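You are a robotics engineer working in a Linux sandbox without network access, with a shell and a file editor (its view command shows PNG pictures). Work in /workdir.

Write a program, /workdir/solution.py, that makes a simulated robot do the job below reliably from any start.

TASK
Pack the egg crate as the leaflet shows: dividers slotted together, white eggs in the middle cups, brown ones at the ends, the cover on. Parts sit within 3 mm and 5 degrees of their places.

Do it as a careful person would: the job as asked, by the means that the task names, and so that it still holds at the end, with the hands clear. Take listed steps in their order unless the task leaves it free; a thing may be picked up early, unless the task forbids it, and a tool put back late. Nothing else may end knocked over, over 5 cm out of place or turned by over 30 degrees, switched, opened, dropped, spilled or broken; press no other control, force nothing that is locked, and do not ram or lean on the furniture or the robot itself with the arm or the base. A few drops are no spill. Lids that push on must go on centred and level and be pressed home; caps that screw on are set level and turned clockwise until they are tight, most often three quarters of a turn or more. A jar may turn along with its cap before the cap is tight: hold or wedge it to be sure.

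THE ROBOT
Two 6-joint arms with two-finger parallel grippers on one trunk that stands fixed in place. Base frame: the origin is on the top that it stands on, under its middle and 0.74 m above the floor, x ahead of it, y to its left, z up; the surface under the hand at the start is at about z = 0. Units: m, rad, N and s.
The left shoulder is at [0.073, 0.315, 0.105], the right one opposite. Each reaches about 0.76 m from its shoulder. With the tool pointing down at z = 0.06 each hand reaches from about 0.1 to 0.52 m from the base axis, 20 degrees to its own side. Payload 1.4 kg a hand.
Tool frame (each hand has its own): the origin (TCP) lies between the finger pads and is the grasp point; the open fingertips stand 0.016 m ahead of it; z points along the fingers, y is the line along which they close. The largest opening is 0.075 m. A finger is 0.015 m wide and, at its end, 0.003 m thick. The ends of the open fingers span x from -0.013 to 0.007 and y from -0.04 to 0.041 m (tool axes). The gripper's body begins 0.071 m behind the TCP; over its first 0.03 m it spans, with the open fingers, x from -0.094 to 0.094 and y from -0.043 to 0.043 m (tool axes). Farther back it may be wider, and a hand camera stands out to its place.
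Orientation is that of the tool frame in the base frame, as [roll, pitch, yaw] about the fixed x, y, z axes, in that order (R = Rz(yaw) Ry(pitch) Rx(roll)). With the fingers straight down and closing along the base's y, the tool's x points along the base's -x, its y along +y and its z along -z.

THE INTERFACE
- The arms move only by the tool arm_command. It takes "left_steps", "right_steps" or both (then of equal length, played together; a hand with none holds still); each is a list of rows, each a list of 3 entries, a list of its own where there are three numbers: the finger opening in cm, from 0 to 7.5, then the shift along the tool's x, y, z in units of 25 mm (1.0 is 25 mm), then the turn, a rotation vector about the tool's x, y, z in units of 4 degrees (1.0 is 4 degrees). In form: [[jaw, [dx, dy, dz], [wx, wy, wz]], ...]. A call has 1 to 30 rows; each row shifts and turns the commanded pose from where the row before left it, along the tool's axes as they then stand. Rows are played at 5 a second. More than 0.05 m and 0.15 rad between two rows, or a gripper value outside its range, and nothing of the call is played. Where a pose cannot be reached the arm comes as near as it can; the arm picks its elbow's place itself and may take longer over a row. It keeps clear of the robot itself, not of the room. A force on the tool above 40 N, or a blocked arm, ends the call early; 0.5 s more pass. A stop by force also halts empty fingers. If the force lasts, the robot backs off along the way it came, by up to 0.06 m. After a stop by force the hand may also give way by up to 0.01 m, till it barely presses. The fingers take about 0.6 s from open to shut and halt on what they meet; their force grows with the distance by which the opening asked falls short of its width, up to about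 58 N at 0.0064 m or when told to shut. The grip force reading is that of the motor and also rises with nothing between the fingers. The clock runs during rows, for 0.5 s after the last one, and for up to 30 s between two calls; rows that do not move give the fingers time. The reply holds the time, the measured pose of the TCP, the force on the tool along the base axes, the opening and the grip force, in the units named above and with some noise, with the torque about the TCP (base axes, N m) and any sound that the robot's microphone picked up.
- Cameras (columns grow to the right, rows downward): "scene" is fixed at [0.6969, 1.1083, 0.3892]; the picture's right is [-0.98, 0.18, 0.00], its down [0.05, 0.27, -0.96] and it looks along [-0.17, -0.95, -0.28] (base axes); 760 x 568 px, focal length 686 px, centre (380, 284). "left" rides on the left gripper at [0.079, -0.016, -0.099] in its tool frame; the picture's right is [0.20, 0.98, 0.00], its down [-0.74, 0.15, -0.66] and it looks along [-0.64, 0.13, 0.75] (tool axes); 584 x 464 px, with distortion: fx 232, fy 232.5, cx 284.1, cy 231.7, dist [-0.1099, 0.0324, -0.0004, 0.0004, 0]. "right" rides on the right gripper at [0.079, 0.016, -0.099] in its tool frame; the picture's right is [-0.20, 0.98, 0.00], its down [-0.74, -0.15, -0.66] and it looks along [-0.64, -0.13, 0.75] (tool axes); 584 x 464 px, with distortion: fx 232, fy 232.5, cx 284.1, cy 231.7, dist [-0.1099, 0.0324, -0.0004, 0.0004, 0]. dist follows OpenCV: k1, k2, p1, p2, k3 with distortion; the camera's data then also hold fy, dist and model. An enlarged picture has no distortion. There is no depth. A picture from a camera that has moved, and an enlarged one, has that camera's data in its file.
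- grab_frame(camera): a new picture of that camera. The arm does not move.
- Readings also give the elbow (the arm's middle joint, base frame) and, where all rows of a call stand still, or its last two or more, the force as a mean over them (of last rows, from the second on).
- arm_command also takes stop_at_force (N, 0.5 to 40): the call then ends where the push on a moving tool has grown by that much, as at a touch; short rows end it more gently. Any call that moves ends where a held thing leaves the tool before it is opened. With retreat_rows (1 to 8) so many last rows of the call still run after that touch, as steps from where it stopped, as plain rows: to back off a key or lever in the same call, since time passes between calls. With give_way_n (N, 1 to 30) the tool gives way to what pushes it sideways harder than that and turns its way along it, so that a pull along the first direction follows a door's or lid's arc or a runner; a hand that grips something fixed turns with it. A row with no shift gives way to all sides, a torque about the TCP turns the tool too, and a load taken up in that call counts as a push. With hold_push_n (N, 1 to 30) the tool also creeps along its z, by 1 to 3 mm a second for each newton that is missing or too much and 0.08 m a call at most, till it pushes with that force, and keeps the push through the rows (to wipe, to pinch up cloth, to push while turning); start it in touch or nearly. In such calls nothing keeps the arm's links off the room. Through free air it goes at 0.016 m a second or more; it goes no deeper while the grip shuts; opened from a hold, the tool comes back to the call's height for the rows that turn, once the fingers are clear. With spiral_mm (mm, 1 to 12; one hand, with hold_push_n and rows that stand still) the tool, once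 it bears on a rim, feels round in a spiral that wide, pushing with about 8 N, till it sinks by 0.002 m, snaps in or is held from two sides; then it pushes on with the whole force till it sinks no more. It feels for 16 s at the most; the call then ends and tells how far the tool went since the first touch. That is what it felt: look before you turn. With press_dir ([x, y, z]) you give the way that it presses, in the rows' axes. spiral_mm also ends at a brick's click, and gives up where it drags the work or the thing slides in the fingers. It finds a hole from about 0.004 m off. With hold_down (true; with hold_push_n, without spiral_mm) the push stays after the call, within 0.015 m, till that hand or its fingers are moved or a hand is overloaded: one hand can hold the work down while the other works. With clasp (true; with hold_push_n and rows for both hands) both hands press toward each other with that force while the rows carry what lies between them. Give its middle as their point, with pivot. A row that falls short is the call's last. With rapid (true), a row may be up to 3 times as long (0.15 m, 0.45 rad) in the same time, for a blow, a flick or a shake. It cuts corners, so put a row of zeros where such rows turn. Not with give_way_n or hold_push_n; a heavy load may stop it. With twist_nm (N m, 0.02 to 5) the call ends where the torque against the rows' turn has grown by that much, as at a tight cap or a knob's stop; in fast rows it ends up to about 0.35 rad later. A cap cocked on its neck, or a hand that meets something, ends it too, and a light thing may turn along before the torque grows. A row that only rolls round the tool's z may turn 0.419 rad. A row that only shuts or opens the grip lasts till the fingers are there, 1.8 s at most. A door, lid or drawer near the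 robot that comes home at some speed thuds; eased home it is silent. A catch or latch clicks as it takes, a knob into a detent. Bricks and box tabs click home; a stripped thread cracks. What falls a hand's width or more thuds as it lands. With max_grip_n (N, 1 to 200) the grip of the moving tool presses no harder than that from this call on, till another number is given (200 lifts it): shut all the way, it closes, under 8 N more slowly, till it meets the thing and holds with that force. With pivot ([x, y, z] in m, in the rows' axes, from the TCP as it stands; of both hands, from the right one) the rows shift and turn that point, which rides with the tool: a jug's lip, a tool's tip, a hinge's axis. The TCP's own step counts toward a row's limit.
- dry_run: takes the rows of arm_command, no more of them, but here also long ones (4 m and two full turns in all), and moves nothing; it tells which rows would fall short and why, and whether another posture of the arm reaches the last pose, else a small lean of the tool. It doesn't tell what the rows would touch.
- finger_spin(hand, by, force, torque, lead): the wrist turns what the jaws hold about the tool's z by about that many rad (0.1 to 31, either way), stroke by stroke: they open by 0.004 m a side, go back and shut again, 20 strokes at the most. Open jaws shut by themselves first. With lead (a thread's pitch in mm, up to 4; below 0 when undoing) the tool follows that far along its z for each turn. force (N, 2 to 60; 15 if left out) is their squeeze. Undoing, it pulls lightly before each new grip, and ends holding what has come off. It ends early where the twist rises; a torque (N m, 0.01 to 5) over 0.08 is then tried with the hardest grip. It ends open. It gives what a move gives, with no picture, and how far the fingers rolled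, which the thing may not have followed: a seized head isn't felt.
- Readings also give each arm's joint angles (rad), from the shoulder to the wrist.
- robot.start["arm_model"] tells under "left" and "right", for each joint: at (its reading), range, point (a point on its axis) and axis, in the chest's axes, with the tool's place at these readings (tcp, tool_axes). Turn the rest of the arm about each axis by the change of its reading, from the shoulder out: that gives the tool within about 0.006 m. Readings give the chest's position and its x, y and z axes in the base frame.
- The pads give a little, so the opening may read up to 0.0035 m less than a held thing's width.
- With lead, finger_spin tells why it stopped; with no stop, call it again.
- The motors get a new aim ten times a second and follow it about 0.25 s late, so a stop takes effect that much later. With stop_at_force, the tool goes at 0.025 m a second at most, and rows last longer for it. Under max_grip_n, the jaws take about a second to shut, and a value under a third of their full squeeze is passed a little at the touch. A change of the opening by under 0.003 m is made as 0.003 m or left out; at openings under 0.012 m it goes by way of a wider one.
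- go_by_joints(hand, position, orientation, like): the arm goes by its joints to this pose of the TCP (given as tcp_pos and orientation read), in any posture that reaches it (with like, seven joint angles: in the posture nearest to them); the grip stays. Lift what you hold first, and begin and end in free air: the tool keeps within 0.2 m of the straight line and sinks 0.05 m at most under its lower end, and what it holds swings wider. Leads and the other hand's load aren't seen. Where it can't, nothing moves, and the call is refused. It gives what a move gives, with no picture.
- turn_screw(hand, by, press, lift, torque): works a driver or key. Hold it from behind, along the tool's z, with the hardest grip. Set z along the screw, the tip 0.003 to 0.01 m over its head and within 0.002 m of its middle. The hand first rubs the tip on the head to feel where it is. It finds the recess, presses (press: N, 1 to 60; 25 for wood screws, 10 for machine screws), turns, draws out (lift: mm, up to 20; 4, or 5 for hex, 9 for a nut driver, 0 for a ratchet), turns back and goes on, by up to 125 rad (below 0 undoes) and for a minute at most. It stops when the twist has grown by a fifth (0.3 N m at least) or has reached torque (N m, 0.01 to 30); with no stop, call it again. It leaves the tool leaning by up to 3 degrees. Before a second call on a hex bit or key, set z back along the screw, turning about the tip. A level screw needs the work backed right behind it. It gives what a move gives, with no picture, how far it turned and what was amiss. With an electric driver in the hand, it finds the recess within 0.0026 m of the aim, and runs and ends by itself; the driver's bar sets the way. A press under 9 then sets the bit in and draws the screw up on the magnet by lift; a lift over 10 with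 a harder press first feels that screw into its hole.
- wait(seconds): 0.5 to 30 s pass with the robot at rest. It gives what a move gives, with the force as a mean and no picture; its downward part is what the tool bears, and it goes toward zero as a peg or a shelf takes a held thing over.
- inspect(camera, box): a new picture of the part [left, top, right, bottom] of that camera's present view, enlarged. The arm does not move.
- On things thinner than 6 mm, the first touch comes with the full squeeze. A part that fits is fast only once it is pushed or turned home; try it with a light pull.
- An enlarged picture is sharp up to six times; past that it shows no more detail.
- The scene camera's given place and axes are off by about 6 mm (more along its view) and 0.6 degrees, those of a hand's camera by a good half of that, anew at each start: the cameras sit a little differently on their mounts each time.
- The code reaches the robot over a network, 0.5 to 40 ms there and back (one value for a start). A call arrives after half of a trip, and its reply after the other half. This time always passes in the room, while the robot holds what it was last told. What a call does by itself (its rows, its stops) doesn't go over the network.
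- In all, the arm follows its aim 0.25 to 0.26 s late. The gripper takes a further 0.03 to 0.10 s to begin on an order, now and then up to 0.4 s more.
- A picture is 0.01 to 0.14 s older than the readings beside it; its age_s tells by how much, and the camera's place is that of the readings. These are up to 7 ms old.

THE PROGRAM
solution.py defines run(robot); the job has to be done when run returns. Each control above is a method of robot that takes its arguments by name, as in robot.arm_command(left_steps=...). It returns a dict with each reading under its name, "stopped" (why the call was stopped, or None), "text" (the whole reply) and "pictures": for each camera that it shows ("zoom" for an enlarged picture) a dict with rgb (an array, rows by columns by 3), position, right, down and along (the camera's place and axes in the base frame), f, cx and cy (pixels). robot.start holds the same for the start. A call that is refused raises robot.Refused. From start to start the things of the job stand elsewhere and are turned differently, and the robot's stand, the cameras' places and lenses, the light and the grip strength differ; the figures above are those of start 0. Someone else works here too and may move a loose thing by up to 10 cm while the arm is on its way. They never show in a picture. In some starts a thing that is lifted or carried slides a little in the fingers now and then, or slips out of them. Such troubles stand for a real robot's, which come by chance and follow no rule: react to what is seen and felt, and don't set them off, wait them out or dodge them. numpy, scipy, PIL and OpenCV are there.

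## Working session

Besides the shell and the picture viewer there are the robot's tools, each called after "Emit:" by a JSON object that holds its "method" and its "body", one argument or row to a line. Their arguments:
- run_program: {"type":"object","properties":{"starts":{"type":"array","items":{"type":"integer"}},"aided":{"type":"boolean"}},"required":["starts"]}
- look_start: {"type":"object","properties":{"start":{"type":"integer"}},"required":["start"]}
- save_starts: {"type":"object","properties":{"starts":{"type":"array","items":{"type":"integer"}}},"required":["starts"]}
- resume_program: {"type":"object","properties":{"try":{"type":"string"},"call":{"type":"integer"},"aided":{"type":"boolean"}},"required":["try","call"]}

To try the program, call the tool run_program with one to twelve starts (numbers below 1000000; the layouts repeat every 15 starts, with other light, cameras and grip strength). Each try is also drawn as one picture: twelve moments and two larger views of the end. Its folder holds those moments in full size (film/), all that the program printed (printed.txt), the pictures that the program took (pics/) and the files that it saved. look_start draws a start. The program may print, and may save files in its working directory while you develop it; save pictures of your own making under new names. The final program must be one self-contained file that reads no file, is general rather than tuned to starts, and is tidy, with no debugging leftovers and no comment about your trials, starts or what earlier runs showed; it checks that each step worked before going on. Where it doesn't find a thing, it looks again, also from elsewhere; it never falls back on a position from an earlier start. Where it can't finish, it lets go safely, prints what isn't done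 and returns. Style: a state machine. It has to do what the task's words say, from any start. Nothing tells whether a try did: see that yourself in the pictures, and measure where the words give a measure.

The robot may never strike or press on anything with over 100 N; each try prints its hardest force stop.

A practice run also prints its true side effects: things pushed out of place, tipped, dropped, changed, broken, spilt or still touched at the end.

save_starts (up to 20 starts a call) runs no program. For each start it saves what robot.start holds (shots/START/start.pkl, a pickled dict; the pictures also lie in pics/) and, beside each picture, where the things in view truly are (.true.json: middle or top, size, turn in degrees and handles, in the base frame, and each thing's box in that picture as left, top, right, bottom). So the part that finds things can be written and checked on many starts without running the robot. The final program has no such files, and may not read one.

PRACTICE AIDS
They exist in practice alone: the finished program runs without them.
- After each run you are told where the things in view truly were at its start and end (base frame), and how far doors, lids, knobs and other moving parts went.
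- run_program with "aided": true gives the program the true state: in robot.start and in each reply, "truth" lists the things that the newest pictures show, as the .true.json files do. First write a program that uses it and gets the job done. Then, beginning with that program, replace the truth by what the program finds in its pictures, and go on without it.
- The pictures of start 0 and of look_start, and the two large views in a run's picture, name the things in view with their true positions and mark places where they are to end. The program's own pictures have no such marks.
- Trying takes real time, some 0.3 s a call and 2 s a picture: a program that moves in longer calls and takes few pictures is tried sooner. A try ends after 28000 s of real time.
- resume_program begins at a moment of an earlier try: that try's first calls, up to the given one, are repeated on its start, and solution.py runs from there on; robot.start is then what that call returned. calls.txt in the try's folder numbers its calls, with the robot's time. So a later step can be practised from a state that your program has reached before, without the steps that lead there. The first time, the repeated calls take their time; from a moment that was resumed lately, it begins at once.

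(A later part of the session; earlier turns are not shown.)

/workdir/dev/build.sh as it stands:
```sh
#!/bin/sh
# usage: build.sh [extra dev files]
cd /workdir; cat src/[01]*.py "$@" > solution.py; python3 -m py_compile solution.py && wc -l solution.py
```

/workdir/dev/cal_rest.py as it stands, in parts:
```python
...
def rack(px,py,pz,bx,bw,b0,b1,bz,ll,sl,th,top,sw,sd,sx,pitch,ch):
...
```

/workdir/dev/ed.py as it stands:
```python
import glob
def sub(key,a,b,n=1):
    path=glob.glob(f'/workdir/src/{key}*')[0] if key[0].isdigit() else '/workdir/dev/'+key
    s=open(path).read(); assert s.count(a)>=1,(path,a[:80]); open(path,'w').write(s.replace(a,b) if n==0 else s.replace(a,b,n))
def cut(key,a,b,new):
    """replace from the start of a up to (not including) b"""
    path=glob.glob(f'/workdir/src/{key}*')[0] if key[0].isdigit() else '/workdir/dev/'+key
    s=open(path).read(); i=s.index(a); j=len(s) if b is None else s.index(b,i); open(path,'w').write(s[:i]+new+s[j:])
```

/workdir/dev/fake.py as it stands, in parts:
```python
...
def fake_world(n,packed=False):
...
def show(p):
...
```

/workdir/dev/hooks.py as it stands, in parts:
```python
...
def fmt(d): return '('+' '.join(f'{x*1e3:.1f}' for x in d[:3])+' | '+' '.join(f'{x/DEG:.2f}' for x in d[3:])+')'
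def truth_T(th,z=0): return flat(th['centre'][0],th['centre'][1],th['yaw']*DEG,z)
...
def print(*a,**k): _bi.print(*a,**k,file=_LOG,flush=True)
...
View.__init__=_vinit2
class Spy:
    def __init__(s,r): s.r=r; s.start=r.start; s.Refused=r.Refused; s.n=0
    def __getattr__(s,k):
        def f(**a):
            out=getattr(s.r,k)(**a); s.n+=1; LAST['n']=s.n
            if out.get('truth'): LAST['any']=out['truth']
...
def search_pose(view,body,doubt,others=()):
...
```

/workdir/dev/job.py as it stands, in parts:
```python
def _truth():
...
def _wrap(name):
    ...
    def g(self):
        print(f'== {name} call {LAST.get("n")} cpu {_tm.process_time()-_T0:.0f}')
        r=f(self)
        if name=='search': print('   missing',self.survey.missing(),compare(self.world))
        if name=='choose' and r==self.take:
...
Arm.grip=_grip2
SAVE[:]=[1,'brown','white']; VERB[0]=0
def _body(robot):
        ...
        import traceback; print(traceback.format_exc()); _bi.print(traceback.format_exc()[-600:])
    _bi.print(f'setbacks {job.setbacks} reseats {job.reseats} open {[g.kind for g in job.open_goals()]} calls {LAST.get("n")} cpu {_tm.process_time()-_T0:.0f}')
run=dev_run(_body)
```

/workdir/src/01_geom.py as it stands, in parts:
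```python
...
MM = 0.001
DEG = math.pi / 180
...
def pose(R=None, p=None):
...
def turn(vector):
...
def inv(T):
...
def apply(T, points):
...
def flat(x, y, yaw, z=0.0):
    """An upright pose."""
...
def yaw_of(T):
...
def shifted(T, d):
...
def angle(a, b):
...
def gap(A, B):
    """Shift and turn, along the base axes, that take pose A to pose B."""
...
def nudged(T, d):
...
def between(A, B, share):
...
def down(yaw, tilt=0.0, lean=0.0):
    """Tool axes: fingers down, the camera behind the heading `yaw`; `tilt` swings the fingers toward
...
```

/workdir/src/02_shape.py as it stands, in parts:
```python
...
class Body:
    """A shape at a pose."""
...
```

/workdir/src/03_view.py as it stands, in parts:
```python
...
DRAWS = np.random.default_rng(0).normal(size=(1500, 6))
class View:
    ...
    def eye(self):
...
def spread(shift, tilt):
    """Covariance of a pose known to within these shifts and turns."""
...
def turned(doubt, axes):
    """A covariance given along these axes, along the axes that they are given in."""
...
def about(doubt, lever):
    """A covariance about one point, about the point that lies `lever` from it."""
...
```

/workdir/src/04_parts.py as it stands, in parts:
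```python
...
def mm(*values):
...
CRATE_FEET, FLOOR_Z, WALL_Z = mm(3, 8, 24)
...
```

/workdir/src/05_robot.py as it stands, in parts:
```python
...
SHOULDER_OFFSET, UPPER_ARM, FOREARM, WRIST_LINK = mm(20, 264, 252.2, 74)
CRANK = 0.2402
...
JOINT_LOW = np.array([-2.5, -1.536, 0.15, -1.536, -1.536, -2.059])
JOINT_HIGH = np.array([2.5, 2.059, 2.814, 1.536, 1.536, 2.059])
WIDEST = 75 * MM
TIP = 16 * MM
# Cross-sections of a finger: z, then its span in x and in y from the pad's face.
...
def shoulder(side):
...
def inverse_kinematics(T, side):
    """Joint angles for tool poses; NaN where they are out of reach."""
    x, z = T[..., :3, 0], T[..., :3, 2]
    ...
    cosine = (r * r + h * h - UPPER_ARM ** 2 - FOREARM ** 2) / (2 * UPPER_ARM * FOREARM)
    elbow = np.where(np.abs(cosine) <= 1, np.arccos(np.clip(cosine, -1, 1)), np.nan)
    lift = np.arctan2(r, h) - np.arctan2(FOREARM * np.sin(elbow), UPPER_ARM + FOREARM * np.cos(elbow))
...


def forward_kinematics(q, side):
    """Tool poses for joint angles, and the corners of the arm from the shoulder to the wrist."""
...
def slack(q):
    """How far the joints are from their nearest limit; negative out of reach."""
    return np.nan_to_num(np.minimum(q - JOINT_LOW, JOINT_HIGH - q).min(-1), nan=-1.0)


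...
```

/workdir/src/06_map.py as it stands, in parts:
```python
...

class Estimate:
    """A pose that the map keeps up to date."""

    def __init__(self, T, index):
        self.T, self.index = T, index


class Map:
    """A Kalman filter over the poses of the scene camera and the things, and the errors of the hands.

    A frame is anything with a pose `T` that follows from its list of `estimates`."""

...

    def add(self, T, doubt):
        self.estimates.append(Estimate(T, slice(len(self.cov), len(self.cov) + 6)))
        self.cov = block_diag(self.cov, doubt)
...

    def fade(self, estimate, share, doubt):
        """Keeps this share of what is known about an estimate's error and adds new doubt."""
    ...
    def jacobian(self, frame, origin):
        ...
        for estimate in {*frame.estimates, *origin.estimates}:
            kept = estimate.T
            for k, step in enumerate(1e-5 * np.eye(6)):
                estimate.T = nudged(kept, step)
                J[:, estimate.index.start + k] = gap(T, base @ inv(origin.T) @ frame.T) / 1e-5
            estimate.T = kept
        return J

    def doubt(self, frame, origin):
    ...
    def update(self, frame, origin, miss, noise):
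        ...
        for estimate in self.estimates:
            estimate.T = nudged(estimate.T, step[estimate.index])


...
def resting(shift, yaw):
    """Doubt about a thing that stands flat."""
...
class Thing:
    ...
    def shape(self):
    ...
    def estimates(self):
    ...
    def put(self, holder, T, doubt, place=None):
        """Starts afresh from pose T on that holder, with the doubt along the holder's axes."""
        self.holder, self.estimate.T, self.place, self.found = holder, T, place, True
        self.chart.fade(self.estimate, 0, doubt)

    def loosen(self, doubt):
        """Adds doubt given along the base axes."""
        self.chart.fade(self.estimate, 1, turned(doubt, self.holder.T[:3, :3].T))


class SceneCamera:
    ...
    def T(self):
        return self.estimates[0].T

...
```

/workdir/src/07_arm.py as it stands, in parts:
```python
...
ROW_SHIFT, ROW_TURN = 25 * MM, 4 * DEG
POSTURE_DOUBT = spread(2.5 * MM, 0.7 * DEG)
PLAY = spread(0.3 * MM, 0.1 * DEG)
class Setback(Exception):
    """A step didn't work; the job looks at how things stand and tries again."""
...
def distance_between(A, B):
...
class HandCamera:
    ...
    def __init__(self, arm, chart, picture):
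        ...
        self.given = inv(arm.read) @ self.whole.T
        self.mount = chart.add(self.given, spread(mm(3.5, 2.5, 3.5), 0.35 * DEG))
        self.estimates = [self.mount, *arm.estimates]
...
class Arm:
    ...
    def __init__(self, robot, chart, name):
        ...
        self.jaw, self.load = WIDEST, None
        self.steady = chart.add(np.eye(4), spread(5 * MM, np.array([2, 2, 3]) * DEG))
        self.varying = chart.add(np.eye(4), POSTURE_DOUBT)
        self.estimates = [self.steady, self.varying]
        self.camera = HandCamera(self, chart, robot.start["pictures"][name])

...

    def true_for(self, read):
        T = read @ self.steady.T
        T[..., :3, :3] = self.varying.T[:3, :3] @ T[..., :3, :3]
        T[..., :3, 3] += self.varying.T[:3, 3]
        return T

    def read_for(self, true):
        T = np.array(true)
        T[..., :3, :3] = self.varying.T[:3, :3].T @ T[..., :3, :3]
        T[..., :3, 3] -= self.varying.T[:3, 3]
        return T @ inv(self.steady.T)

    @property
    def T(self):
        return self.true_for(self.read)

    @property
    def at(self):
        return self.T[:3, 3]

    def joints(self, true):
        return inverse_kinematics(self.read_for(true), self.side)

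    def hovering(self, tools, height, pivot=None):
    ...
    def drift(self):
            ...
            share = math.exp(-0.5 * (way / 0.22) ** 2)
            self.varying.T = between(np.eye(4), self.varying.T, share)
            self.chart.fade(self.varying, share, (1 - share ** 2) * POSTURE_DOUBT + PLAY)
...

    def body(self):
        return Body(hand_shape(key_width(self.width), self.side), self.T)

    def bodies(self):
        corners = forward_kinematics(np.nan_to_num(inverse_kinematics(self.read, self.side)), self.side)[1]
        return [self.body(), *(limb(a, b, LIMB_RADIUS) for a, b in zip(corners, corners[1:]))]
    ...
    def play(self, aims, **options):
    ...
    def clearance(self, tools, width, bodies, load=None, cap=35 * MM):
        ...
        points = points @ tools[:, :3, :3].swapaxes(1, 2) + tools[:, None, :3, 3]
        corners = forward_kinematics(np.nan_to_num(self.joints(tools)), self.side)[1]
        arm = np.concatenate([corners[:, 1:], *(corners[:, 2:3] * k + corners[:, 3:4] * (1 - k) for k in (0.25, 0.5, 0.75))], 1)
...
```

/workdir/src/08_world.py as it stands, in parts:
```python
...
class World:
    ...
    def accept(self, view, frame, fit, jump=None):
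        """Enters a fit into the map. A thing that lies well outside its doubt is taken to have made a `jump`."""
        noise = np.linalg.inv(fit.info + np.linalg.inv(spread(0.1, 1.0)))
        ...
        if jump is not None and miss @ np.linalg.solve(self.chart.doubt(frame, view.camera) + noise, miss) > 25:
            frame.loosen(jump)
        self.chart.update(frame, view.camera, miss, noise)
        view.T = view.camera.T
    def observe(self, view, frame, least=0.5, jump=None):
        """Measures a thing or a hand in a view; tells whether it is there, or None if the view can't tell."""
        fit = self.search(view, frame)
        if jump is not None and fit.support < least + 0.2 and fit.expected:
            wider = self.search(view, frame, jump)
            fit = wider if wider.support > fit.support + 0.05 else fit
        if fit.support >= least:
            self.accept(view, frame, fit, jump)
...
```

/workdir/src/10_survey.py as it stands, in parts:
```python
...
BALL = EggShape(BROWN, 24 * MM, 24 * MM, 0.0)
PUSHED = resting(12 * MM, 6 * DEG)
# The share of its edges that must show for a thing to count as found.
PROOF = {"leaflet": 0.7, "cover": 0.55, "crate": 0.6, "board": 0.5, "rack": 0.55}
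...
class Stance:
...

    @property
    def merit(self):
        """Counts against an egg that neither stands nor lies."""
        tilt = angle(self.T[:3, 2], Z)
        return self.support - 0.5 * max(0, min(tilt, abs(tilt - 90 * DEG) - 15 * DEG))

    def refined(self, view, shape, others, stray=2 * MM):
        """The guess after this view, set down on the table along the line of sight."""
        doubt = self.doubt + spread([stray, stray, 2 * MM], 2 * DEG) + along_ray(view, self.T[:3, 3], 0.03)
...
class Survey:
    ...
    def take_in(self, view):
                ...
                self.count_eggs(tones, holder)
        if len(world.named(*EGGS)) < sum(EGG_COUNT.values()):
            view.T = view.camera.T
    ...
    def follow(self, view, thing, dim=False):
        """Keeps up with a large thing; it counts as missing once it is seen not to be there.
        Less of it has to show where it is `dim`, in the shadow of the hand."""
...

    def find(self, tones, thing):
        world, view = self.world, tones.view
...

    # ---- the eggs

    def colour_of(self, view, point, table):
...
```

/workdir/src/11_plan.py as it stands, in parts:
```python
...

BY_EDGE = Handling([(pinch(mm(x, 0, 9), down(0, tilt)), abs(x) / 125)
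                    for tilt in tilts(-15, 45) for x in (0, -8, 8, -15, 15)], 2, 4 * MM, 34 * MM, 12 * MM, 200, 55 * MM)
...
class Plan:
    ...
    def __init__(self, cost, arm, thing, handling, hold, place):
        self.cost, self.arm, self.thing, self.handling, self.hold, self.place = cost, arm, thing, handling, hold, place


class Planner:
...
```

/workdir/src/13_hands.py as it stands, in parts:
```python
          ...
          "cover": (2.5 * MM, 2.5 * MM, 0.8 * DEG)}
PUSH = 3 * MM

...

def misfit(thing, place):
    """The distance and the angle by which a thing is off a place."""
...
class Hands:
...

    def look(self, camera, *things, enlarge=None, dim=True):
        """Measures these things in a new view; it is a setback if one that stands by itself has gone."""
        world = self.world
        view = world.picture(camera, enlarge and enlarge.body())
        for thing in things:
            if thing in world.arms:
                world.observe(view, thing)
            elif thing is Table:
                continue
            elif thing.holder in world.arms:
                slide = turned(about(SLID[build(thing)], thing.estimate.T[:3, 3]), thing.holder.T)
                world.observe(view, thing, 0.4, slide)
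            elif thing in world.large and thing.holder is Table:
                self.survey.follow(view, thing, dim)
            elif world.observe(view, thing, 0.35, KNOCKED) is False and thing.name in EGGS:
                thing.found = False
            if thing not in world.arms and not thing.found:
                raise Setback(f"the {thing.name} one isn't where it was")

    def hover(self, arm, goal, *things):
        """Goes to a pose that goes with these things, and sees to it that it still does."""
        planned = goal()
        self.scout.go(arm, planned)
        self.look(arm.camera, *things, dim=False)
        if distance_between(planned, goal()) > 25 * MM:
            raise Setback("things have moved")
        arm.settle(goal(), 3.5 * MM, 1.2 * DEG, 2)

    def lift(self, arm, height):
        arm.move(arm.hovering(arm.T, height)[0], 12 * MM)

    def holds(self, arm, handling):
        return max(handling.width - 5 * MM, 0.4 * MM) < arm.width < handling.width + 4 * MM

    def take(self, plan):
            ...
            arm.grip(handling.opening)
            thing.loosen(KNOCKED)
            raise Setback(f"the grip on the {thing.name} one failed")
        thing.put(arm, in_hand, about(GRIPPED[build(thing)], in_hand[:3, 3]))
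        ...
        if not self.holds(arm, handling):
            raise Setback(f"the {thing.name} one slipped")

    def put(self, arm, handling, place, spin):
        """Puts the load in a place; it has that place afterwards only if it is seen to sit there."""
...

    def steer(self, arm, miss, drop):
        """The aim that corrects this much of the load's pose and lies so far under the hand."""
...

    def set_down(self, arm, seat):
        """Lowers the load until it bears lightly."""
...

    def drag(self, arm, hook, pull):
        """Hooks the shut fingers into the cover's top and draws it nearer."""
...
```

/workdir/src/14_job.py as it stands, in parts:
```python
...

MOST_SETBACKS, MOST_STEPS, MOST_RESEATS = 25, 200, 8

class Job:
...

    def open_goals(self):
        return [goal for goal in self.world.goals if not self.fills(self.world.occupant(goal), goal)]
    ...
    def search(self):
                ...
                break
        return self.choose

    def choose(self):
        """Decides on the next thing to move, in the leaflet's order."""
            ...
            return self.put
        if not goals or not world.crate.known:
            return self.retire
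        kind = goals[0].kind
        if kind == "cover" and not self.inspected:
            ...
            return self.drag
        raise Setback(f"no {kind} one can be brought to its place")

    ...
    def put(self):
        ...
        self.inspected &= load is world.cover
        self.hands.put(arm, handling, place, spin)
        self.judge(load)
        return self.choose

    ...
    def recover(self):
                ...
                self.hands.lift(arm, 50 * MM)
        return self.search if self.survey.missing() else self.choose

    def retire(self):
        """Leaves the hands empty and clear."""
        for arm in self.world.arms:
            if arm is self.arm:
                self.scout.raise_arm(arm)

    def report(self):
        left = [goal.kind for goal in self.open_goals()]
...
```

```bash
cd /workdir; cat > /tmp/e1.py <<'EOF'
exec(open('/workdir/dev/ed.py').read())
import re,glob
for f in glob.glob('/workdir/src/*.py')+['/workdir/dev/hooks.py','/workdir/dev/job.py']:
    s=open(f).read(); t=s
    t=re.sub(r'(part|load|thing)\.estimate\.T',r'\1.offset',t)
    t=t.replace('mount.T','mount.value').replace('self.estimates[0].T','self.estimates[0].value')
    if t!=s: open(f,'w').write(t)
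sub('05','''    """Joint angles for tool poses; NaN where they are out of reach."""''','''    """Joint angles for tool poses; out of reach, the elbow is beyond its limits."""''')
sub('05','np.where(np.abs(cosine) <= 1, np.arccos(np.clip(cosine, -1, 1)), np.nan)','np.arccos(np.clip(cosine, -1, 1))')
sub('05','''    return np.nan_to_num(np.minimum(q - JOINT_LOW, JOINT_HIGH - q).min(-1), nan=-1.0)
''','''    return np.minimum(q - JOINT_LOW, JOINT_HIGH - q).min(-1)


def sag(q):
    """How far the joints give under the arm's weight, unseen by their readings."""
    slopes = np.cumsum(q[..., 1:4], -1) + (0, 0, CRANK)
    return (np.sin(slopes) * (UPPER_ARM, FOREARM, 130 * MM)) @ SAG_PER_METRE
''')
sub('05','''WIDEST = 75 * MM
''','''SAG_PER_METRE = np.array([[0, 1.5, 0, 0, 0, 0], [0, 1.5, 2, 0, 0, 0], [0, 1.5, 2, 2.5, 0, 0]]) * DEG
STAND_TILT = -1.1 * DEG
WIDEST = 75 * MM
''')
cut('06','class Estimate:','class Map:','''class Estimate:
    """A pose, or a row of six angles, that the map keeps up to date."""

    def __init__(self, value, index):
        self.value, self.index = value, index

    def move(self, step):
        self.value = nudged(self.value, step) if self.value.ndim == 2 else self.value + step


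''')
sub('06','''    def add(self, T, doubt):
        self.estimates.append(Estimate(T, slice''','''    def add(self, value, doubt):
        self.estimates.append(Estimate(value, slice''')
sub('06','''            kept = estimate.T
            for k, step in enumerate(1e-5 * np.eye(6)):
                estimate.T = nudged(kept, step)
                J[:, estimate.index.start + k] = gap(T, base @ inv(origin.T) @ frame.T) / 1e-5
            estimate.T = kept
''','''            kept = estimate.value
            for k, step in enumerate(1e-5 * np.eye(6)):
                estimate.move(step)
                J[:, estimate.index.start + k] = gap(T, base @ inv(origin.T) @ frame.T) / 1e-5
                estimate.value = kept
''')
sub('06','estimate.T = nudged(estimate.T, step[estimate.index])','estimate.move(step[estimate.index])')
sub('06','''    @property
    def T(self):
        return self.holder.T @ self.estimate.T
''','''    @property
    def offset(self):
        return self.estimate.value

    @property
    def T(self):
        return self.holder.T @ self.offset
''')
sub('06','self.holder, self.estimate.T, self.place','self.holder, self.estimate.value, self.place')
sub('07','POSTURE_DOUBT = spread(2.5 * MM, 0.7 * DEG)','JOINT_DOUBT = np.diag((np.array([0.8, 0.7, 0.8, 2.3, 1.3, 1.3]) * DEG) ** 2)\nPOSTURE_DOUBT = spread(1.5 * MM, 0.4 * DEG)')
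sub('07','spread(mm(3.5, 2.5, 3.5), 0.35 * DEG)','spread(mm(3.5, 2.5, 4), 0.35 * DEG)')
cut('07','        self.steady = chart.add','        self.camera = HandCamera','''        self.stand = chart.add(pose(turn(Y * STAND_TILT), shoulder(self.side)), spread(2 * MM, np.array([0.3, 0.6, 0.1]) * DEG))
        self.offsets = chart.add(np.zeros(6), JOINT_DOUBT)
        self.varying = chart.add(np.eye(4), POSTURE_DOUBT)
        self.estimates = [self.stand, self.offsets, self.varying]
''')
cut('07','    def true_for(self, read):','    @property\n    def T(self):\n        return self.true_for','''    def true_for(self, read):
        q = inverse_kinematics(read, self.side)
        T = self.stand.value @ pose(p=-shoulder(self.side)) @ self.rejointed(read, q, q + self.offsets.value + sag(q))
        T[..., :3, :3] = self.varying.value[:3, :3] @ T[..., :3, :3]
        T[..., :3, 3] += self.varying.value[:3, 3]
        return T

    def solve(self, true):
        """For true tool poses: the poses on a level stand, their joint angles, and the readings of those joints."""
        T = np.array(true)
        T[..., :3, :3] = self.varying.value[:3, :3].T @ T[..., :3, :3]
        T[..., :3, 3] -= self.varying.value[:3, 3]
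        T = pose(p=shoulder(self.side)) @ inv(self.stand.value) @ T
        q = inverse_kinematics(T, self.side)
        return T, q, q - self.offsets.value - sag(q - self.offsets.value)

    def rejointed(self, T, old, new):
        return forward_kinematics(new, self.side)[0] @ np.linalg.inv(forward_kinematics(old, self.side)[0]) @ T

    def read_for(self, true):
        return self.rejointed(*self.solve(true))

''')
sub('07','''        return inverse_kinematics(self.read_for(true), self.side)
''','''        """The joint readings for true tool poses; a straight elbow stays so."""
        _, q, readings = self.solve(true)
        return np.where(q[..., 2:3] > 0, readings, q)
''')
sub('07','self.varying.T = between(np.eye(4), self.varying.T, share)','self.varying.value = between(np.eye(4), self.varying.value, share)')
sub('07','forward_kinematics(np.nan_to_num(inverse_kinematics(self.read, self.side)), self.side)','forward_kinematics(inverse_kinematics(self.read, self.side), self.side)')
sub('07','np.nan_to_num(self.joints(tools))','self.joints(tools)')
EOF
python3 /tmp/e1.py; grep -n "estimate\.T\|steady\|nan" src/*.py dev/hooks.py dev/job.py; cat > /tmp/t.py <<'EOF'
exec(open('/workdir/dev/fake.py').read())
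w=fake_world(6); a=w.arms[0]; a.offsets.value=np.array([1,1,1,3,1,1])*DEG
for r in (a.read, pose(down(0.3,0.4),[.55,.45,.03]), pose(down(0.3,0.4),[.68,.45,.03])):
    T=a.true_for(r); print(fmt(gap(r,T)),fmt(gap(r,a.read_for(T))),a.joints(T)/DEG, inverse_kinematics(r,1)/DEG)
t=time.time(); w.chart.doubt(w.crate,a.camera); print(time.time()-t)
t=time.time(); print(show(Planner(w).direct(w.named('long')[0],[(w.goals[0],0)])),time.time()-t)
EOF
python3 /tmp/t.py
```

```text
[-18.  -11.1  -9.2]mm [-4.59  2.98 -0.09]deg [-0. -0. -0.]mm [-0.01  0.01  0.  ]deg [56.847 22.558 67.892 75.145  0.633 56.761] [56.847 22.558 67.887 75.139  0.633 56.761]
[-24.2   4.8 -15.9]mm [-0.73  5.46  0.39]deg [-0.1 -0.  -0.1]mm [-0.    0.02  0.  ]deg [17.012 45.451 49.504 48.382  0.069 -0.163] [17.012 45.449 49.496 48.374  0.069 -0.163]
[-20.5   8.4 -23.6]mm [-0.35  5.58  0.39]deg [-0.4 -0.1 -0.2]mm [-0.01  0.01 -0.  ]deg [14.356 76.941  0.    72.958  2.48  -2.535] [13.459 73.86   0.    69.503  1.452 -3.436]
0.011728286743164062
left BY_EDGE c2.25 tilt 25 hold [21.762 -0.    26.037] -> long [451. 149.] 54 0.03718447685241699
```

```bash
cd /workdir; cat > /tmp/e2.py <<'EOF'
exec(open('/workdir/dev/ed.py').read())
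sub('11','pinch(mm(x, 0, 9), down(0, tilt)), abs(x) / 125)','pinch(mm(x, 0, 13), down(0, tilt)), abs(x) / 125)')
sub('11','''        self.cost, self.arm, self.thing, self.handling, self.hold, self.place = cost, arm, thing, handling, hold, place
''','''        self.cost, self.arm, self.thing, self.handling, self.hold, self.place = cost, arm, thing, handling, hold, place
        self.origin = thing.T
''')
cut('08','''        fit = self.search(view, frame)
        if jump is not None and''','''        if fit.support >= least:''','''        fit = self.search(view, frame)
        if jump is not None and fit.support < least + 0.2 and fit.expected:
            wider = self.search(view, frame, jump)
            fit = wider if wider.support > max(fit.support, least) + 0.12 else fit
''')
sub('08','''            frame.loosen(jump)
''','''            (view.camera.arm if frame in (self.board, self.rack) else frame).loosen(jump)
''')
sub('08','''A thing that lies well outside its doubt is taken to have made a `jump`."""''','''A thing that lies well outside its doubt is taken to have made a `jump`;
        if it is screwed down, the hand has."""''')
sub('07','''    def body(self):
        return Body(hand_shape''','''    def loosen(self, doubt):
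        self.chart.fade(self.varying, 1, doubt)

    def body(self):
        return Body(hand_shape''')
cut('10','''        """Keeps up with a large thing;''','    def find(self, tones','''        """Keeps up with a large thing, and tells whether it shows. A loose one counts as missing once it is
        seen not to be there. Less of it has to show where it is `dim`, in the shadow of the hand."""
        world, least = self.world, PROOF[thing.name] - (0.3 if dim else 0.1)
        if thing in (world.board, world.rack):
            return world.observe(view, thing, least, None if dim or view.camera is world.scene else MISREAD)
        seen = world.observe(view, thing, least, PUSHED)
        if seen is False:
            seen = thing.found = self.confirm(view.camera, thing, thing.T, world.chart.doubt(thing, view.camera) + PUSHED)
        return seen

''')
sub('10','PUSHED = resting(12 * MM, 6 * DEG)','PUSHED, MISREAD = resting(12 * MM, 6 * DEG), spread(8 * MM, 2 * DEG)')
sub('10','''        if len(world.named(*EGGS)) < sum''','''        for holder in (world.crate, world.rack):
            if holder.known and set(DIVIDERS) & set(self.missing()):
                self.count_dividers(view.camera, holder)
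        if len(world.named(*EGGS)) < sum''')
sub('10','''    # ---- the eggs
''','''    def count_dividers(self, camera, holder):
        """Looks for lost dividers in the free slots of the crate or the rack."""
        world = self.world
        view = world.picture(camera, Body(world.whole(holder), holder.T), 60 * MM)
        for slot in world.slots + world.goals if world.observe(view, holder, 0.4) else ():
            lost = [thing for thing in world.things if thing.name == slot.kind in DIVIDERS and not thing.found]
            if lost and slot.holder is holder and not world.occupant(slot):
                fit = search_pose(view, Body(lost[0].shape, slot.T), turned(ASKEW, slot.T), world.occluders(view))
                if fit.support > 0.55 and fit.count > 80:
                    lost[0].put(holder, inv(holder.T) @ fit.T, spread(1.5 * MM, 1 * DEG), slot)

    # ---- the eggs
''')
sub('10','# The share of its edges','# How a divider may stand in or on its slot, along its own axes.\nASKEW = spread(mm(4, 0.7, 5), np.array([3, 4, 0.7]) * DEG)\n# The share of its edges')

cut('13','    def look(self, camera','    def lift(self','''    def look(self, camera, *things, enlarge=None, dim=True):
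        """Measures these things in a new view; it is a setback if one has gone, or doesn't show in good light."""
        world = self.world
        view = world.picture(camera, enlarge and enlarge.body())
        for thing in things:
            if thing is Table:
                continue
            if thing in world.arms:
                world.observe(view, thing)
                continue
            if thing.holder in world.arms:
                world.observe(view, thing, 0.42, slide(thing))
                continue
            if thing in world.large and thing.holder is Table:
                seen = self.survey.follow(view, thing, dim)
            elif thing.name in DIVIDERS:
                seen = world.observe(view, thing, 0.42, turned(ASKEW, thing.T))
                thing.found = seen is not False or dim
            else:
                seen = world.observe(view, thing, 0.35, KNOCKED)
                thing.found = seen is not False or thing is world.cover
            if not thing.found or seen is False and not dim:
                raise Setback(f"the {thing.name} one isn't where it was")

    def hover(self, arm, goal, *things):
        """Goes to a pose that goes with these things, and sees to it that it still does."""
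        planned = goal()
        self.scout.go(arm, planned)
        self.look(arm.camera, *things, dim=False)
        if distance_between(planned, goal()) > 25 * MM:
            raise Setback("things have moved")
        arm.settle(goal(), 3.5 * MM, 1.2 * DEG, 2)

''')
sub('13','''def misfit(thing, place):''','''def slide(load):
    """How a thing may have slid in the fingers, along the base axes."""
    return turned(about(SLID[build(load)], load.offset[:3, 3]), load.holder.T)


def misfit(thing, place):''')
sub('13','''            thing.loosen(KNOCKED)
''','''            thing.loosen(turned(ASKEW, thing.T) if thing.name in DIVIDERS else KNOCKED)
''')
sub('13','''            raise Setback(f"the {thing.name} one slipped")
''','''            raise Setback(f"the {thing.name} one slipped")
        self.look(arm.camera, thing)
''')
cut('13','    def put(self, arm','    def steer(self','''    def put(self, plan, place, spin):
        """Puts the load in a place. Where it doesn't go in, the hand looks anew at how it holds it."""
        world, arm, load, handling, holder = self.world, plan.arm, plan.thing, plan.handling, place.holder
        entry = ENTRY.get(place.kind, 4 * MM)

        def above(height):
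            return arm.hovering(place.T @ spin @ inv(load.offset), height, place.T[:3, 3])[0]

        self.hover(arm, lambda: above(handling.lift_for(place)), holder, load)
        if place.kind == "cover":
            self.look(world.scene, holder, load, enlarge=load)
        arm.move(above(entry + 5 * MM), 12 * MM)
        arm.settle(above(entry + 5 * MM), 1.5 * MM, 0.5 * DEG, 2)
        self.look(arm.camera, holder, *[load] * (load.name not in DIVIDERS))
        if not self.holds(arm, handling):
            raise Setback(f"the {load.name} one slipped")
        if not (self.peck if place.kind in ENTRY else self.set_down)(arm, place.T @ spin):
            self.lift(arm, handling.lift_for(place))
            load.loosen(slide(load))
            if holder is world.crate:
                holder.loosen(JOSTLED)
            if load.name in DIVIDERS:
                self.scout.go(arm, arm.hovering(plan.origin @ plan.hold, handling.lift + 10 * MM)[0])
                self.look(arm.camera, load)
            raise Setback(f"the {load.name} one doesn't go in")
        arm.load = None
        world.seat(load, place, place.offset @ spin, placed=True)
        arm.grip(handling.release)
        self.lift(arm, handling.lift)
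        self.look(arm.camera, holder, load)

    def put_back(self, plan):
        """Sets the load down where it was taken, or else where it is."""
        arm = plan.arm
        arm.travel(arm.hovering(plan.origin @ inv(plan.thing.offset), plan.handling.lift)[0], self.world.obstacles(arm))
        self.set_down(arm, plan.thing.T, 40)
        arm.load, plan.thing.found = None, False
        arm.grip(plan.handling.opening)
        self.lift(arm, plan.handling.lift)

''')
cut('13','    def set_down(self','    def drag(self','''    def set_down(self, arm, seat, steps=8):
        """Lowers the load until it bears lightly on its seat."""
        for _ in range(steps):
            before = arm.load.at[2]
            aim = self.steer(arm, 0.6 * gap(arm.load.T, seat), 6.5 * MM)
            arm.play([between(arm.aim, aim, 0.5), aim, aim])
            if before - arm.load.at[2] < 1.2 * MM and arm.load.at[2] < seat[2, 3] + 4 * MM:
                arm.rise(3 * MM)
                return True
        return False

    def peck(self, arm, seat):
        """Lowers the load into a narrow seat in light pecks, feeling round where it is blocked."""
        load, target, lag, blocks, stuck = arm.load, seat, 1.5 * MM, 0, False
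        lowest = load.at[2] - seat[2, 3]
        while blocks <= MOST_BLOCKS:
            last = target
            if stuck:
                target = seat @ flat(*DRAWS[blocks, :3] * DITHER[load.name] * min(blocks / 5, 1))
            push = PUSH if 11 * MM < lowest < 23 * MM else 2 * PUSH
            aim = self.steer(arm, 0.5 * gap(load.T, last) + gap(last, target), load.at[2] - seat[2, 3] - lowest + push + lag)
            arm.play([shifted(aim, Z * h) for h in (mm(13, 13, 13, 8, 4, 0, 0) if stuck else mm(1.2, 0, 0))])
            height = load.at[2] - seat[2, 3]
            sunk, lowest = lowest - height, min(lowest, height)
            stuck = sunk < 1.2 * MM
            if height < (4 * MM if stuck else -1 * MM):
                arm.rise(arm.read[2, 3] - arm.aim[2, 3] - lag)
                return True
            if height > 18.5 * MM and lag < 5 * MM:
                lag, stuck = min(lag + 0.7 * max(push - sunk, 0), 5 * MM), False
            blocks += stuck
        return False

''')
sub('13','PUSH = 3 * MM','PUSH, MOST_BLOCKS = 3 * MM, 9')

cut('14','MOST_SETBACKS, MOST','    def open_goals','''# Setbacks allowed since a thing last reached its goal: of one kind, and in all.
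MOST_ALIKE, MOST_SETBACKS = 4, 10
MOST_STEPS, MOST_RESEATS = 200, 8


class Job:
    """The state machine: each state is a method that returns the next state."""

    def __init__(self, robot):
        self.world = World(robot)
        self.survey, self.planner = Survey(self.world), Planner(self.world)
        self.scout = Scout(self.world, self.survey)
        self.hands = Hands(self.world, self.survey, self.scout)
        self.plan, self.arm, self.examined = None, None, set()
        self.setbacks, self.unfound, self.reseats, self.inspected = [], None, 0, False

    def run(self):
        state = self.search
        for step in itertools.count():
            try:
                state = state()
            except (Setback, self.world.robot.Refused) as trouble:
                print(f"Setback: {trouble}.")
                self.setbacks.append(str(trouble))
                state = None if state == self.retire else self.recover
            if state is None:
                return self.report()
            if state == self.choose and (step > MOST_STEPS or self.stalled()) or step > 2 * MOST_STEPS:
                state = self.retire

    def stalled(self):
        return len(self.setbacks) > MOST_SETBACKS or any(self.setbacks.count(text) > MOST_ALIKE for text in self.setbacks)

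''')
sub('14','''                break
        return self.choose
''','''                break
        self.unfound = self.survey.missing()
        for thing in self.world.named(*DIVIDERS):
            self.judge(thing)
        return self.choose
''')
sub('14','''        if not goals or not world.crate.known:
            return self.retire
''','''        if not goals:
            return self.retire
        if self.survey.missing() != self.unfound:
            return self.search
        if not world.crate.known:
            self.unfound = None
            raise Setback("the crate isn't found")
''')
sub('14','''        raise Setback(f"no {kind} one''','''        self.unfound = None
        raise Setback(f"no {kind} one''')
sub('14','''        self.hands.put(arm, handling, place, spin)
        self.judge(load)
''','''        self.hands.put(self.plan, place, spin)
        self.judge(load)
        if self.fills(load, load.place):
            self.setbacks.clear()
''')
sub('14','''        return self.search if self.survey.missing() else self.choose
''','''        return self.choose
''')
cut('14','''        for arm in self.world.arms:
            if arm is self.arm:''','    def report','''        if self.arm is not None:
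            if self.arm.load:
                self.hands.put_back(self.plan)
            self.scout.raise_arm(self.arm)

''')
# dev
sub('hooks.py',"            out=getattr(s.r,k)(**a); s.n+=1;","            if s.n>CAP[0]: raise RuntimeError('call cap')\n            out=getattr(s.r,k)(**a); s.n+=1;")
sub('hooks.py',"class Spy:","CAP=[600]\nclass Spy:")
sub('hooks.py',"ALL={}","_aloosen=Arm.loosen\ndef _aloosen2(self,d): print('   JUMP hand'); _aloosen(self,d)\nArm.loosen=_aloosen2\nALL={}")
sub('job.py',"setbacks {job.setbacks}","setbacks {LAST.get('sb',0)}".replace("'",'"'))
sub('job.py',"        r=f(self)\n","        if name=='recover': LAST['sb']=LAST.get('sb',0)+1\n        r=f(self)\n")
sub('job.py',"SAVE[:]=[1,'brown','white']",'''_look=Hands.look
def _look2(self,camera,*things,**k):
    try: _look(self,camera,*things,**k)
    finally:
        w=self.world; c=[x for x in _truth() if 'egg crate' in x['name']]
        for a in w.arms:
            if a.load and c and w.crate in things:
                th=a.load; mid=apply(th.T,(th.shape.corners.min(0)+th.shape.corners.max(0))/2)
                key={'long':'long div','short':'short div'}.get(th.name,th.name); xs=[x for x in _truth() if key in x['name']]
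                if xs:
                    x=min(xs,key=lambda x:np.linalg.norm(mid-x['centre'])); C=truth_T(c[0],CRATE_FEET)
                    if C[:3,0]@w.crate.T[:3,0]<0: C=C@flat(0,0,math.pi)
                    d=apply(inv(w.crate.T),mid)-apply(inv(C),x['centre'])
                    print(f"   HELD {th.name} est-true {d*1e3} yaw {math.remainder((yaw_of(th.T)-yaw_of(w.crate.T))/DEG-x['yaw']+c[0]['yaw'],180):.1f} tilt {x.get('tilt')}/{angle(th.T[:3,2],Z)/DEG:.1f}")
Hands.look=_look2
SAVE[:]=[1,'long','short']''')
EOF
python3 /tmp/e2.py && dev/build.sh dev/hooks.py dev/job.py
```

```text
2339 solution.py
```

Emit:
{"method": "run_program", "body": {
  "starts": [3,6,8,9],
  "aided": true
}}

```text
start 3: the program ran to its end; ended at 550 s after 368 calls; force stops 0; side effects: none; picture: runs/022_start3/film.png
truly, at the start (base frame, m): egg crate middle [0.463, 0.164, 0.014], turned 70.0 degrees; long divider middle [0.583, 0.435, 0.019], turned -135.0 degrees; short divider middle [0.52, 0.499, 0.019], turned -135.0 degrees; short divider middle [0.552, 0.467, 0.019], turned -135.0 degrees; brown hen egg middle [0.211, 0.015, 0.038], turned -135.0 degrees; white hen egg middle [0.267, 0.07, 0.038], turned -135.0 degrees; brown hen egg middle [0.03, -0.159, 0.021], turned -45.0 degrees; brown hen egg middle [0.211, 0.125, 0.038], turned -135.0 degrees; white hen egg middle [0.101, 0.015, 0.038], turned -135.0 degrees; brown hen egg middle [0.156, 0.07, 0.038], turned -135.0 degrees; crate cover middle [0.803, 0.331, 0.047], turned 13.0 degrees; leaflet middle [0.544, -0.077, 0.133], turned -135.0 degrees
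truly, at the end (base frame, m): egg crate middle [0.46, 0.165, 0.014], turned 69.0 degrees; long divider middle [0.461, 0.165, 0.024], turned -111.0 degrees; short divider middle [0.471, 0.193, 0.024], turned 159.0 degrees; short divider middle [0.45, 0.137, 0.024], turned 159.0 degrees; brown hen egg middle [0.51, 0.21, 0.041], turned -53.0 degrees; white hen egg middle [0.488, 0.154, 0.041], turned -155.0 degrees; brown hen egg middle [0.467, 0.098, 0.041], turned -54.0 degrees; brown hen egg middle [0.411, 0.119, 0.041], turned -66.0 degrees; white hen egg middle [0.432, 0.175, 0.041], turned -155.0 degrees; brown hen egg middle [0.453, 0.231, 0.041], turned -141.0 degrees; crate cover middle [0.803, 0.331, 0.047], turned 13.0 degrees
setbacks 10 reseats 2 open ['long', 'cover'] calls 368 cpu 79

start 6: the program ran to its end; ended at 632 s after 424 calls; force stops 0; side effects: none; picture: runs/022_start6/film.png
truly, at the start (base frame, m): egg crate middle [0.451, 0.149, 0.014], turned 54.0 degrees; long divider middle [0.583, 0.435, 0.019], turned -135.0 degrees; short divider middle [0.52, 0.499, 0.019], turned -135.0 degrees; short divider middle [0.552, 0.467, 0.019], turned -135.0 degrees; brown hen egg middle [0.211, 0.015, 0.038], turned -135.0 degrees; white hen egg middle [0.267, 0.07, 0.038], turned -135.0 degrees; brown hen egg middle [0.156, -0.04, 0.038], turned -135.0 degrees; brown hen egg middle [0.264, 0.327, 0.028], turned 132.0 degrees; white hen egg middle [0.101, 0.015, 0.038], turned -135.0 degrees; brown hen egg middle [0.156, 0.07, 0.038], turned -135.0 degrees; crate cover middle [0.735, 0.329, 0.047], turned -61.0 degrees; leaflet middle [0.507, -0.114, 0.133], turned -133.0 degrees
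truly, at the end (base frame, m): egg crate middle [0.45, 0.149, 0.014], turned 54.0 degrees; long divider middle [0.45, 0.149, 0.024], turned -126.0 degrees; short divider middle [0.467, 0.173, 0.024], turned 144.0 degrees; short divider middle [0.432, 0.125, 0.024], turned 144.0 degrees; brown hen egg middle [0.461, 0.215, 0.041], turned -157.0 degrees; white hen egg middle [0.426, 0.167, 0.041], turned -82.0 degrees; brown hen egg middle [0.51, 0.18, 0.041], turned -51.0 degrees; brown hen egg middle [0.39, 0.118, 0.041], turned 132.0 degrees; white hen egg middle [0.474, 0.131, 0.041], turned 22.0 degrees; brown hen egg middle [0.439, 0.083, 0.041], turned -50.0 degrees; crate cover middle [0.449, 0.148, 0.058], turned -126.0 degrees; leaflet middle [0.507, -0.114, 0.133], turned -133.0 degrees
setbacks 5 reseats 1 open [] calls 424 cpu 90

start 8: the program ran to its end; ended at 263 s after 182 calls; force stops 0; side effects: none; picture: runs/022_start8/film.png
truly, at the start (base frame, m): egg crate middle [0.277, 0.104, 0.014], turned 13.0 degrees; long divider middle [0.305, 0.32, 0.019], turned -90.0 degrees; short divider middle [0.215, 0.32, 0.019], turned -90.0 degrees; short divider middle [0.26, 0.32, 0.019], turned -90.0 degrees; brown hen egg middle [0.499, -0.245, 0.022], turned 99.0 degrees; white hen egg middle [0.339, -0.162, 0.038], turned -90.0 degrees; brown hen egg middle [0.251, -0.388, 0.021], turned -92.0 degrees; brown hen egg middle [0.261, -0.162, 0.038], turned -90.0 degrees; white hen egg middle [0.261, -0.318, 0.038], turned -90.0 degrees; brown hen egg middle [0.261, -0.24, 0.038], turned -90.0 degrees; crate cover middle [0.465, 0.387, 0.047], turned 133.0 degrees; leaflet middle [0.618, -0.171, 0.133], turned -93.0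 degrees
truly, at the end (base frame, m): egg crate middle [0.276, 0.106, 0.014], turned 13.0 degrees; long divider middle [0.277, 0.105, 0.024], turned -167.0 degrees; short divider middle [0.305, 0.113, 0.024], turned 103.0 degrees; short divider middle [0.247, 0.099, 0.024], turned 103.0 degrees; brown hen egg middle [0.511, -0.093, 0.021], turned 75.0 degrees; white hen egg middle [0.339, -0.162, 0.038], turned -90.0 degrees; brown hen egg middle [0.225, 0.063, 0.041], turned 25.0 degrees; brown hen egg middle [0.261, -0.162, 0.038], turned -90.0 degrees; white hen egg middle [0.261, -0.318, 0.038], turned -90.0 degrees; brown hen egg middle [0.261, -0.24, 0.038], turned -90.0 degrees; crate cover middle [0.548, 0.435, 0.047], turned 141.0 degrees; leaflet middle [0.626, -0.169, 0.133], turned -92.0 degrees
setbacks 7 reseats 1 open ['brown', 'white', 'white', 'brown', 'brown', 'cover'] calls 182 cpu 37

start 9: the program ran to its end; ended at 458 s after 276 calls; force stops 0; side effects: none; picture: runs/022_start9/film.png
truly, at the start (base frame, m): egg crate middle [0.428, 0.185, 0.014], turned -59.0 degrees; long divider middle [0.583, 0.364, 0.019], turned -135.0 degrees; short divider middle [0.52, 0.428, 0.019], turned -135.0 degrees; short divider middle [0.552, 0.396, 0.019], turned -135.0 degrees; brown hen egg middle [0.211, -0.056, 0.038], turned -135.0 degrees; white hen egg middle [0.267, -0.001, 0.038], turned -135.0 degrees; brown hen egg middle [0.156, -0.111, 0.038], turned -135.0 degrees; brown hen egg middle [0.332, 0.161, 0.023], turned -90.0 degrees; white hen egg middle [0.101, -0.056, 0.038], turned -135.0 degrees; brown hen egg middle [0.156, -0.001, 0.038], turned -135.0 degrees; crate cover middle [0.734, 0.197, 0.047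], turned 47.0 degrees; leaflet middle [0.527, -0.087, 0.133], turned -136.0 degrees
truly, at the end (base frame, m): egg crate middle [0.428, 0.185, 0.014], turned -59.0 degrees; long divider middle [0.427, 0.164, 0.028], turned 121.0 degrees; short divider middle [0.52, 0.428, 0.019], turned -135.0 degrees; short divider middle [0.538, 0.417, 0.013], turned -135.0 degrees; brown hen egg middle [0.211, -0.056, 0.038], turned -135.0 degrees; white hen egg middle [0.267, -0.001, 0.038], turned -135.0 degrees; brown hen egg middle [0.156, -0.111, 0.038], turned -135.0 degrees; brown hen egg middle [0.332, 0.161, 0.023], turned -90.0 degrees; white hen egg middle [0.101, -0.056, 0.038], turned -135.0 degrees; brown hen egg middle [0.156, -0.001, 0.038], turned -135.0 degrees; crate cover middle [0.734, 0.197, 0.047], turned 47.0 degrees
setbacks 9 reseats 4 open ['short', 'short', 'brown', 'brown', 'white', 'white', 'brown', 'brown', 'cover'] calls 276 cpu 114
```

```bash
cd /workdir; python3 dev/sum.py 22 | cut -c1-900
```

```text
#### 022_start3
[[] leaf 5/0.0 cove 6/0.3 crat 6/-0.3 long 7/-0.1 b7 b7 w6 w6 b7 b9(tilt 83/84 h45)] L:long/25 <8 pecks> L:short/20 
  *50 Setback: the short one doesn't go in.* <14 pecks> 
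  *74 Setback: the short one doesn't go in.* <14 pecks> <18 pecks> L:short/20 
  *137 Setback: the short one doesn't go in.* <13 pecks> <18 pecks> R:brown/33(SHELL 32,-159,21->brown 472,97) L:white/10 
  *219 Setback: the right arm stopped: it fell short.* L:white/10 L:white/10 L:brown/10 L:brown/10 L:brown/10 
  *319 The brown one doesn't sit well.* L:brown/24(SHELL_TIGHTLY 513,209,40->brown 514,209) 
  *356 Setback: the long one isn't where it was.* SEARCH@358 
  *358 The long one doesn't sit well.* [[]] 
  *363 Setback: no long one can be brought to its place.* SEARCH@363 [[]] 
  *364 Setback: no long one can be brought to its place.* SEARCH@364 [[]] 
  *365 Setback: no long one can be brought to its place.* SEARCH@365 [[]] 
  *366 Setback: no long one can be brought to its place.* SEARCH@366 [[]] 
  *367 Setback: no long one can be brought to its place.* 
  *367 Not done: long, cover not in place.*
#### 022_start6
[[] leaf 19/-0.6 cove 16/-0.1 crat 17/-0.7 long 15/-0.5 w18 b17 b5(tilt 65/0 h-163) b17 w18 b18] L:long/20 J:crate J:crate <10 pecks> L:short/15 
  *57 Setback: the short one doesn't go in.* <14 pecks> 
  *81 Setback: the short one doesn't go in.* <16 pecks> <14 pecks> L:short/15 J:hand J:short 
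  *139 Setback: the short one doesn't go in.* <12 pecks> <9 pecks> L:brown/0(SHELL 248,330,29->brown 372,115) L:white/10 L:white/20 L:brown/10 L:brown/10 L:brown/10 
  *315 The brown one doesn't sit well.* INSP l0/0.4 s0/0.1 s0/0.2 w1/1.1 b1/1.3 b4/4.6 b1/0.4 w1/0.6 b1/1.0 L:brown/7(SHELL_TIGHTLY 373,119,41->brown 372,118) INSP l0/0.6 s0/0.1 s0/0.1 w1/1.0 b1/1.2 b0/0.3 b1/0.4 w1/0.7 b1/1.1 L:cover/35(END 720,328,0->spot 340,390) 
  *351 Setback: the cover one isn't where it was.* SEARCH@355 [[]] L:cover/40(END 722,329,0->spot 340,390) 
  *362 Setback: the cover one isn't where it was.* SEARCH@366 [[]] L:cover/50(END 724,329,0->spot 340,360) L:cover/10(HANDLE 340,360,0->cover 432,149) 
  *423 The crate is packed.*
#### 022_start8
[[] leaf 1/0.1 cove 2/0.0 crat 2/0.0 long 2/-0.1 e76 b2 w2 b2 w2 b6(tilt 86/84 h-43) b5(tilt 91/101 h-174)] L:long/0 <11 pecks> L:short/10 <7 pecks> L:short/0 
  *84 The short one doesn't sit well.* <9 pecks> L:short/30 J:short <8 pecks> R:brown/40(SHELL 265,-375,21->brown 231,61) 
  *137 !! right hand out of reach, approached as far as the arm can row 3 (row 3: joint 4 at its end (1 is at the sho* 
  *137 Setback: the right arm stopped: it fell short.* 
  *147 !! right hand out of reach, approached as far as the arm can row 5 (row 5: joint 4 at its end (1 is at the sho* R:brown/49(SHELL_TIGHTLY 509,-243,22->brown 219,121) J:brown 
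  *168 Setback: the right arm stopped: it fell short.* 
  *175 Setback: there is no way to put the brown one down.* 
  *176 Setback: there is no way to put the brown one down.* 
  *176 Setback: there is no way to put the brown one down.* 
  *176 Setback: there is no way to put the brown one down.* 
  *176 Setback: there is no way to put the brown one down.* 
  *176 Not done: brown, white, white, brown, brown, cover not in place.*
#### 022_start9
[[] leaf 16/-1.6 cove 22/-1.8 crat 16/-0.9 long 22/-0.9 b10 w9 w11 b10 b8 b15(tilt 109/113 h-156)] L:long/25 J:hand <8 pecks> L:short/25 
  *108 Setback: the short one doesn't go in.* <13 pecks> 
  *134 Setback: the short one doesn't go in.* <13 pecks> J:crate 
  *159 Setback: the crate one isn't where it was.* J:hand 
  *167 Setback: the short one doesn't go in.* <13 pecks> J:hand <6 pecks> SEARCH@208 J:hand [[]] L:short/25 J:hand 
  *214 Setback: the short one isn't where it was.* SEARCH@217 J:hand 
  *217 The short one doesn't sit well.* [[]] L:short/13 
  *248 Setback: the short one isn't where it was.* SEARCH@251 
  *251 The short one doesn't sit well.* [[]] L:short/9 
  *256 Setback: the short one isn't where it was.* SEARCH@259 
  *259 The short one doesn't sit well.* [[]] L:short/29 
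  *264 Setback: the short one isn't where it was.* SEARCH@267 
  *267 The short one doesn't sit well.* [[]] L:short/1 
  *272 Setback: the short one isn't where it was.* 
  *275 Not done: short, short, brown, brown, white, white, brown, brown, cover not in place.*
```

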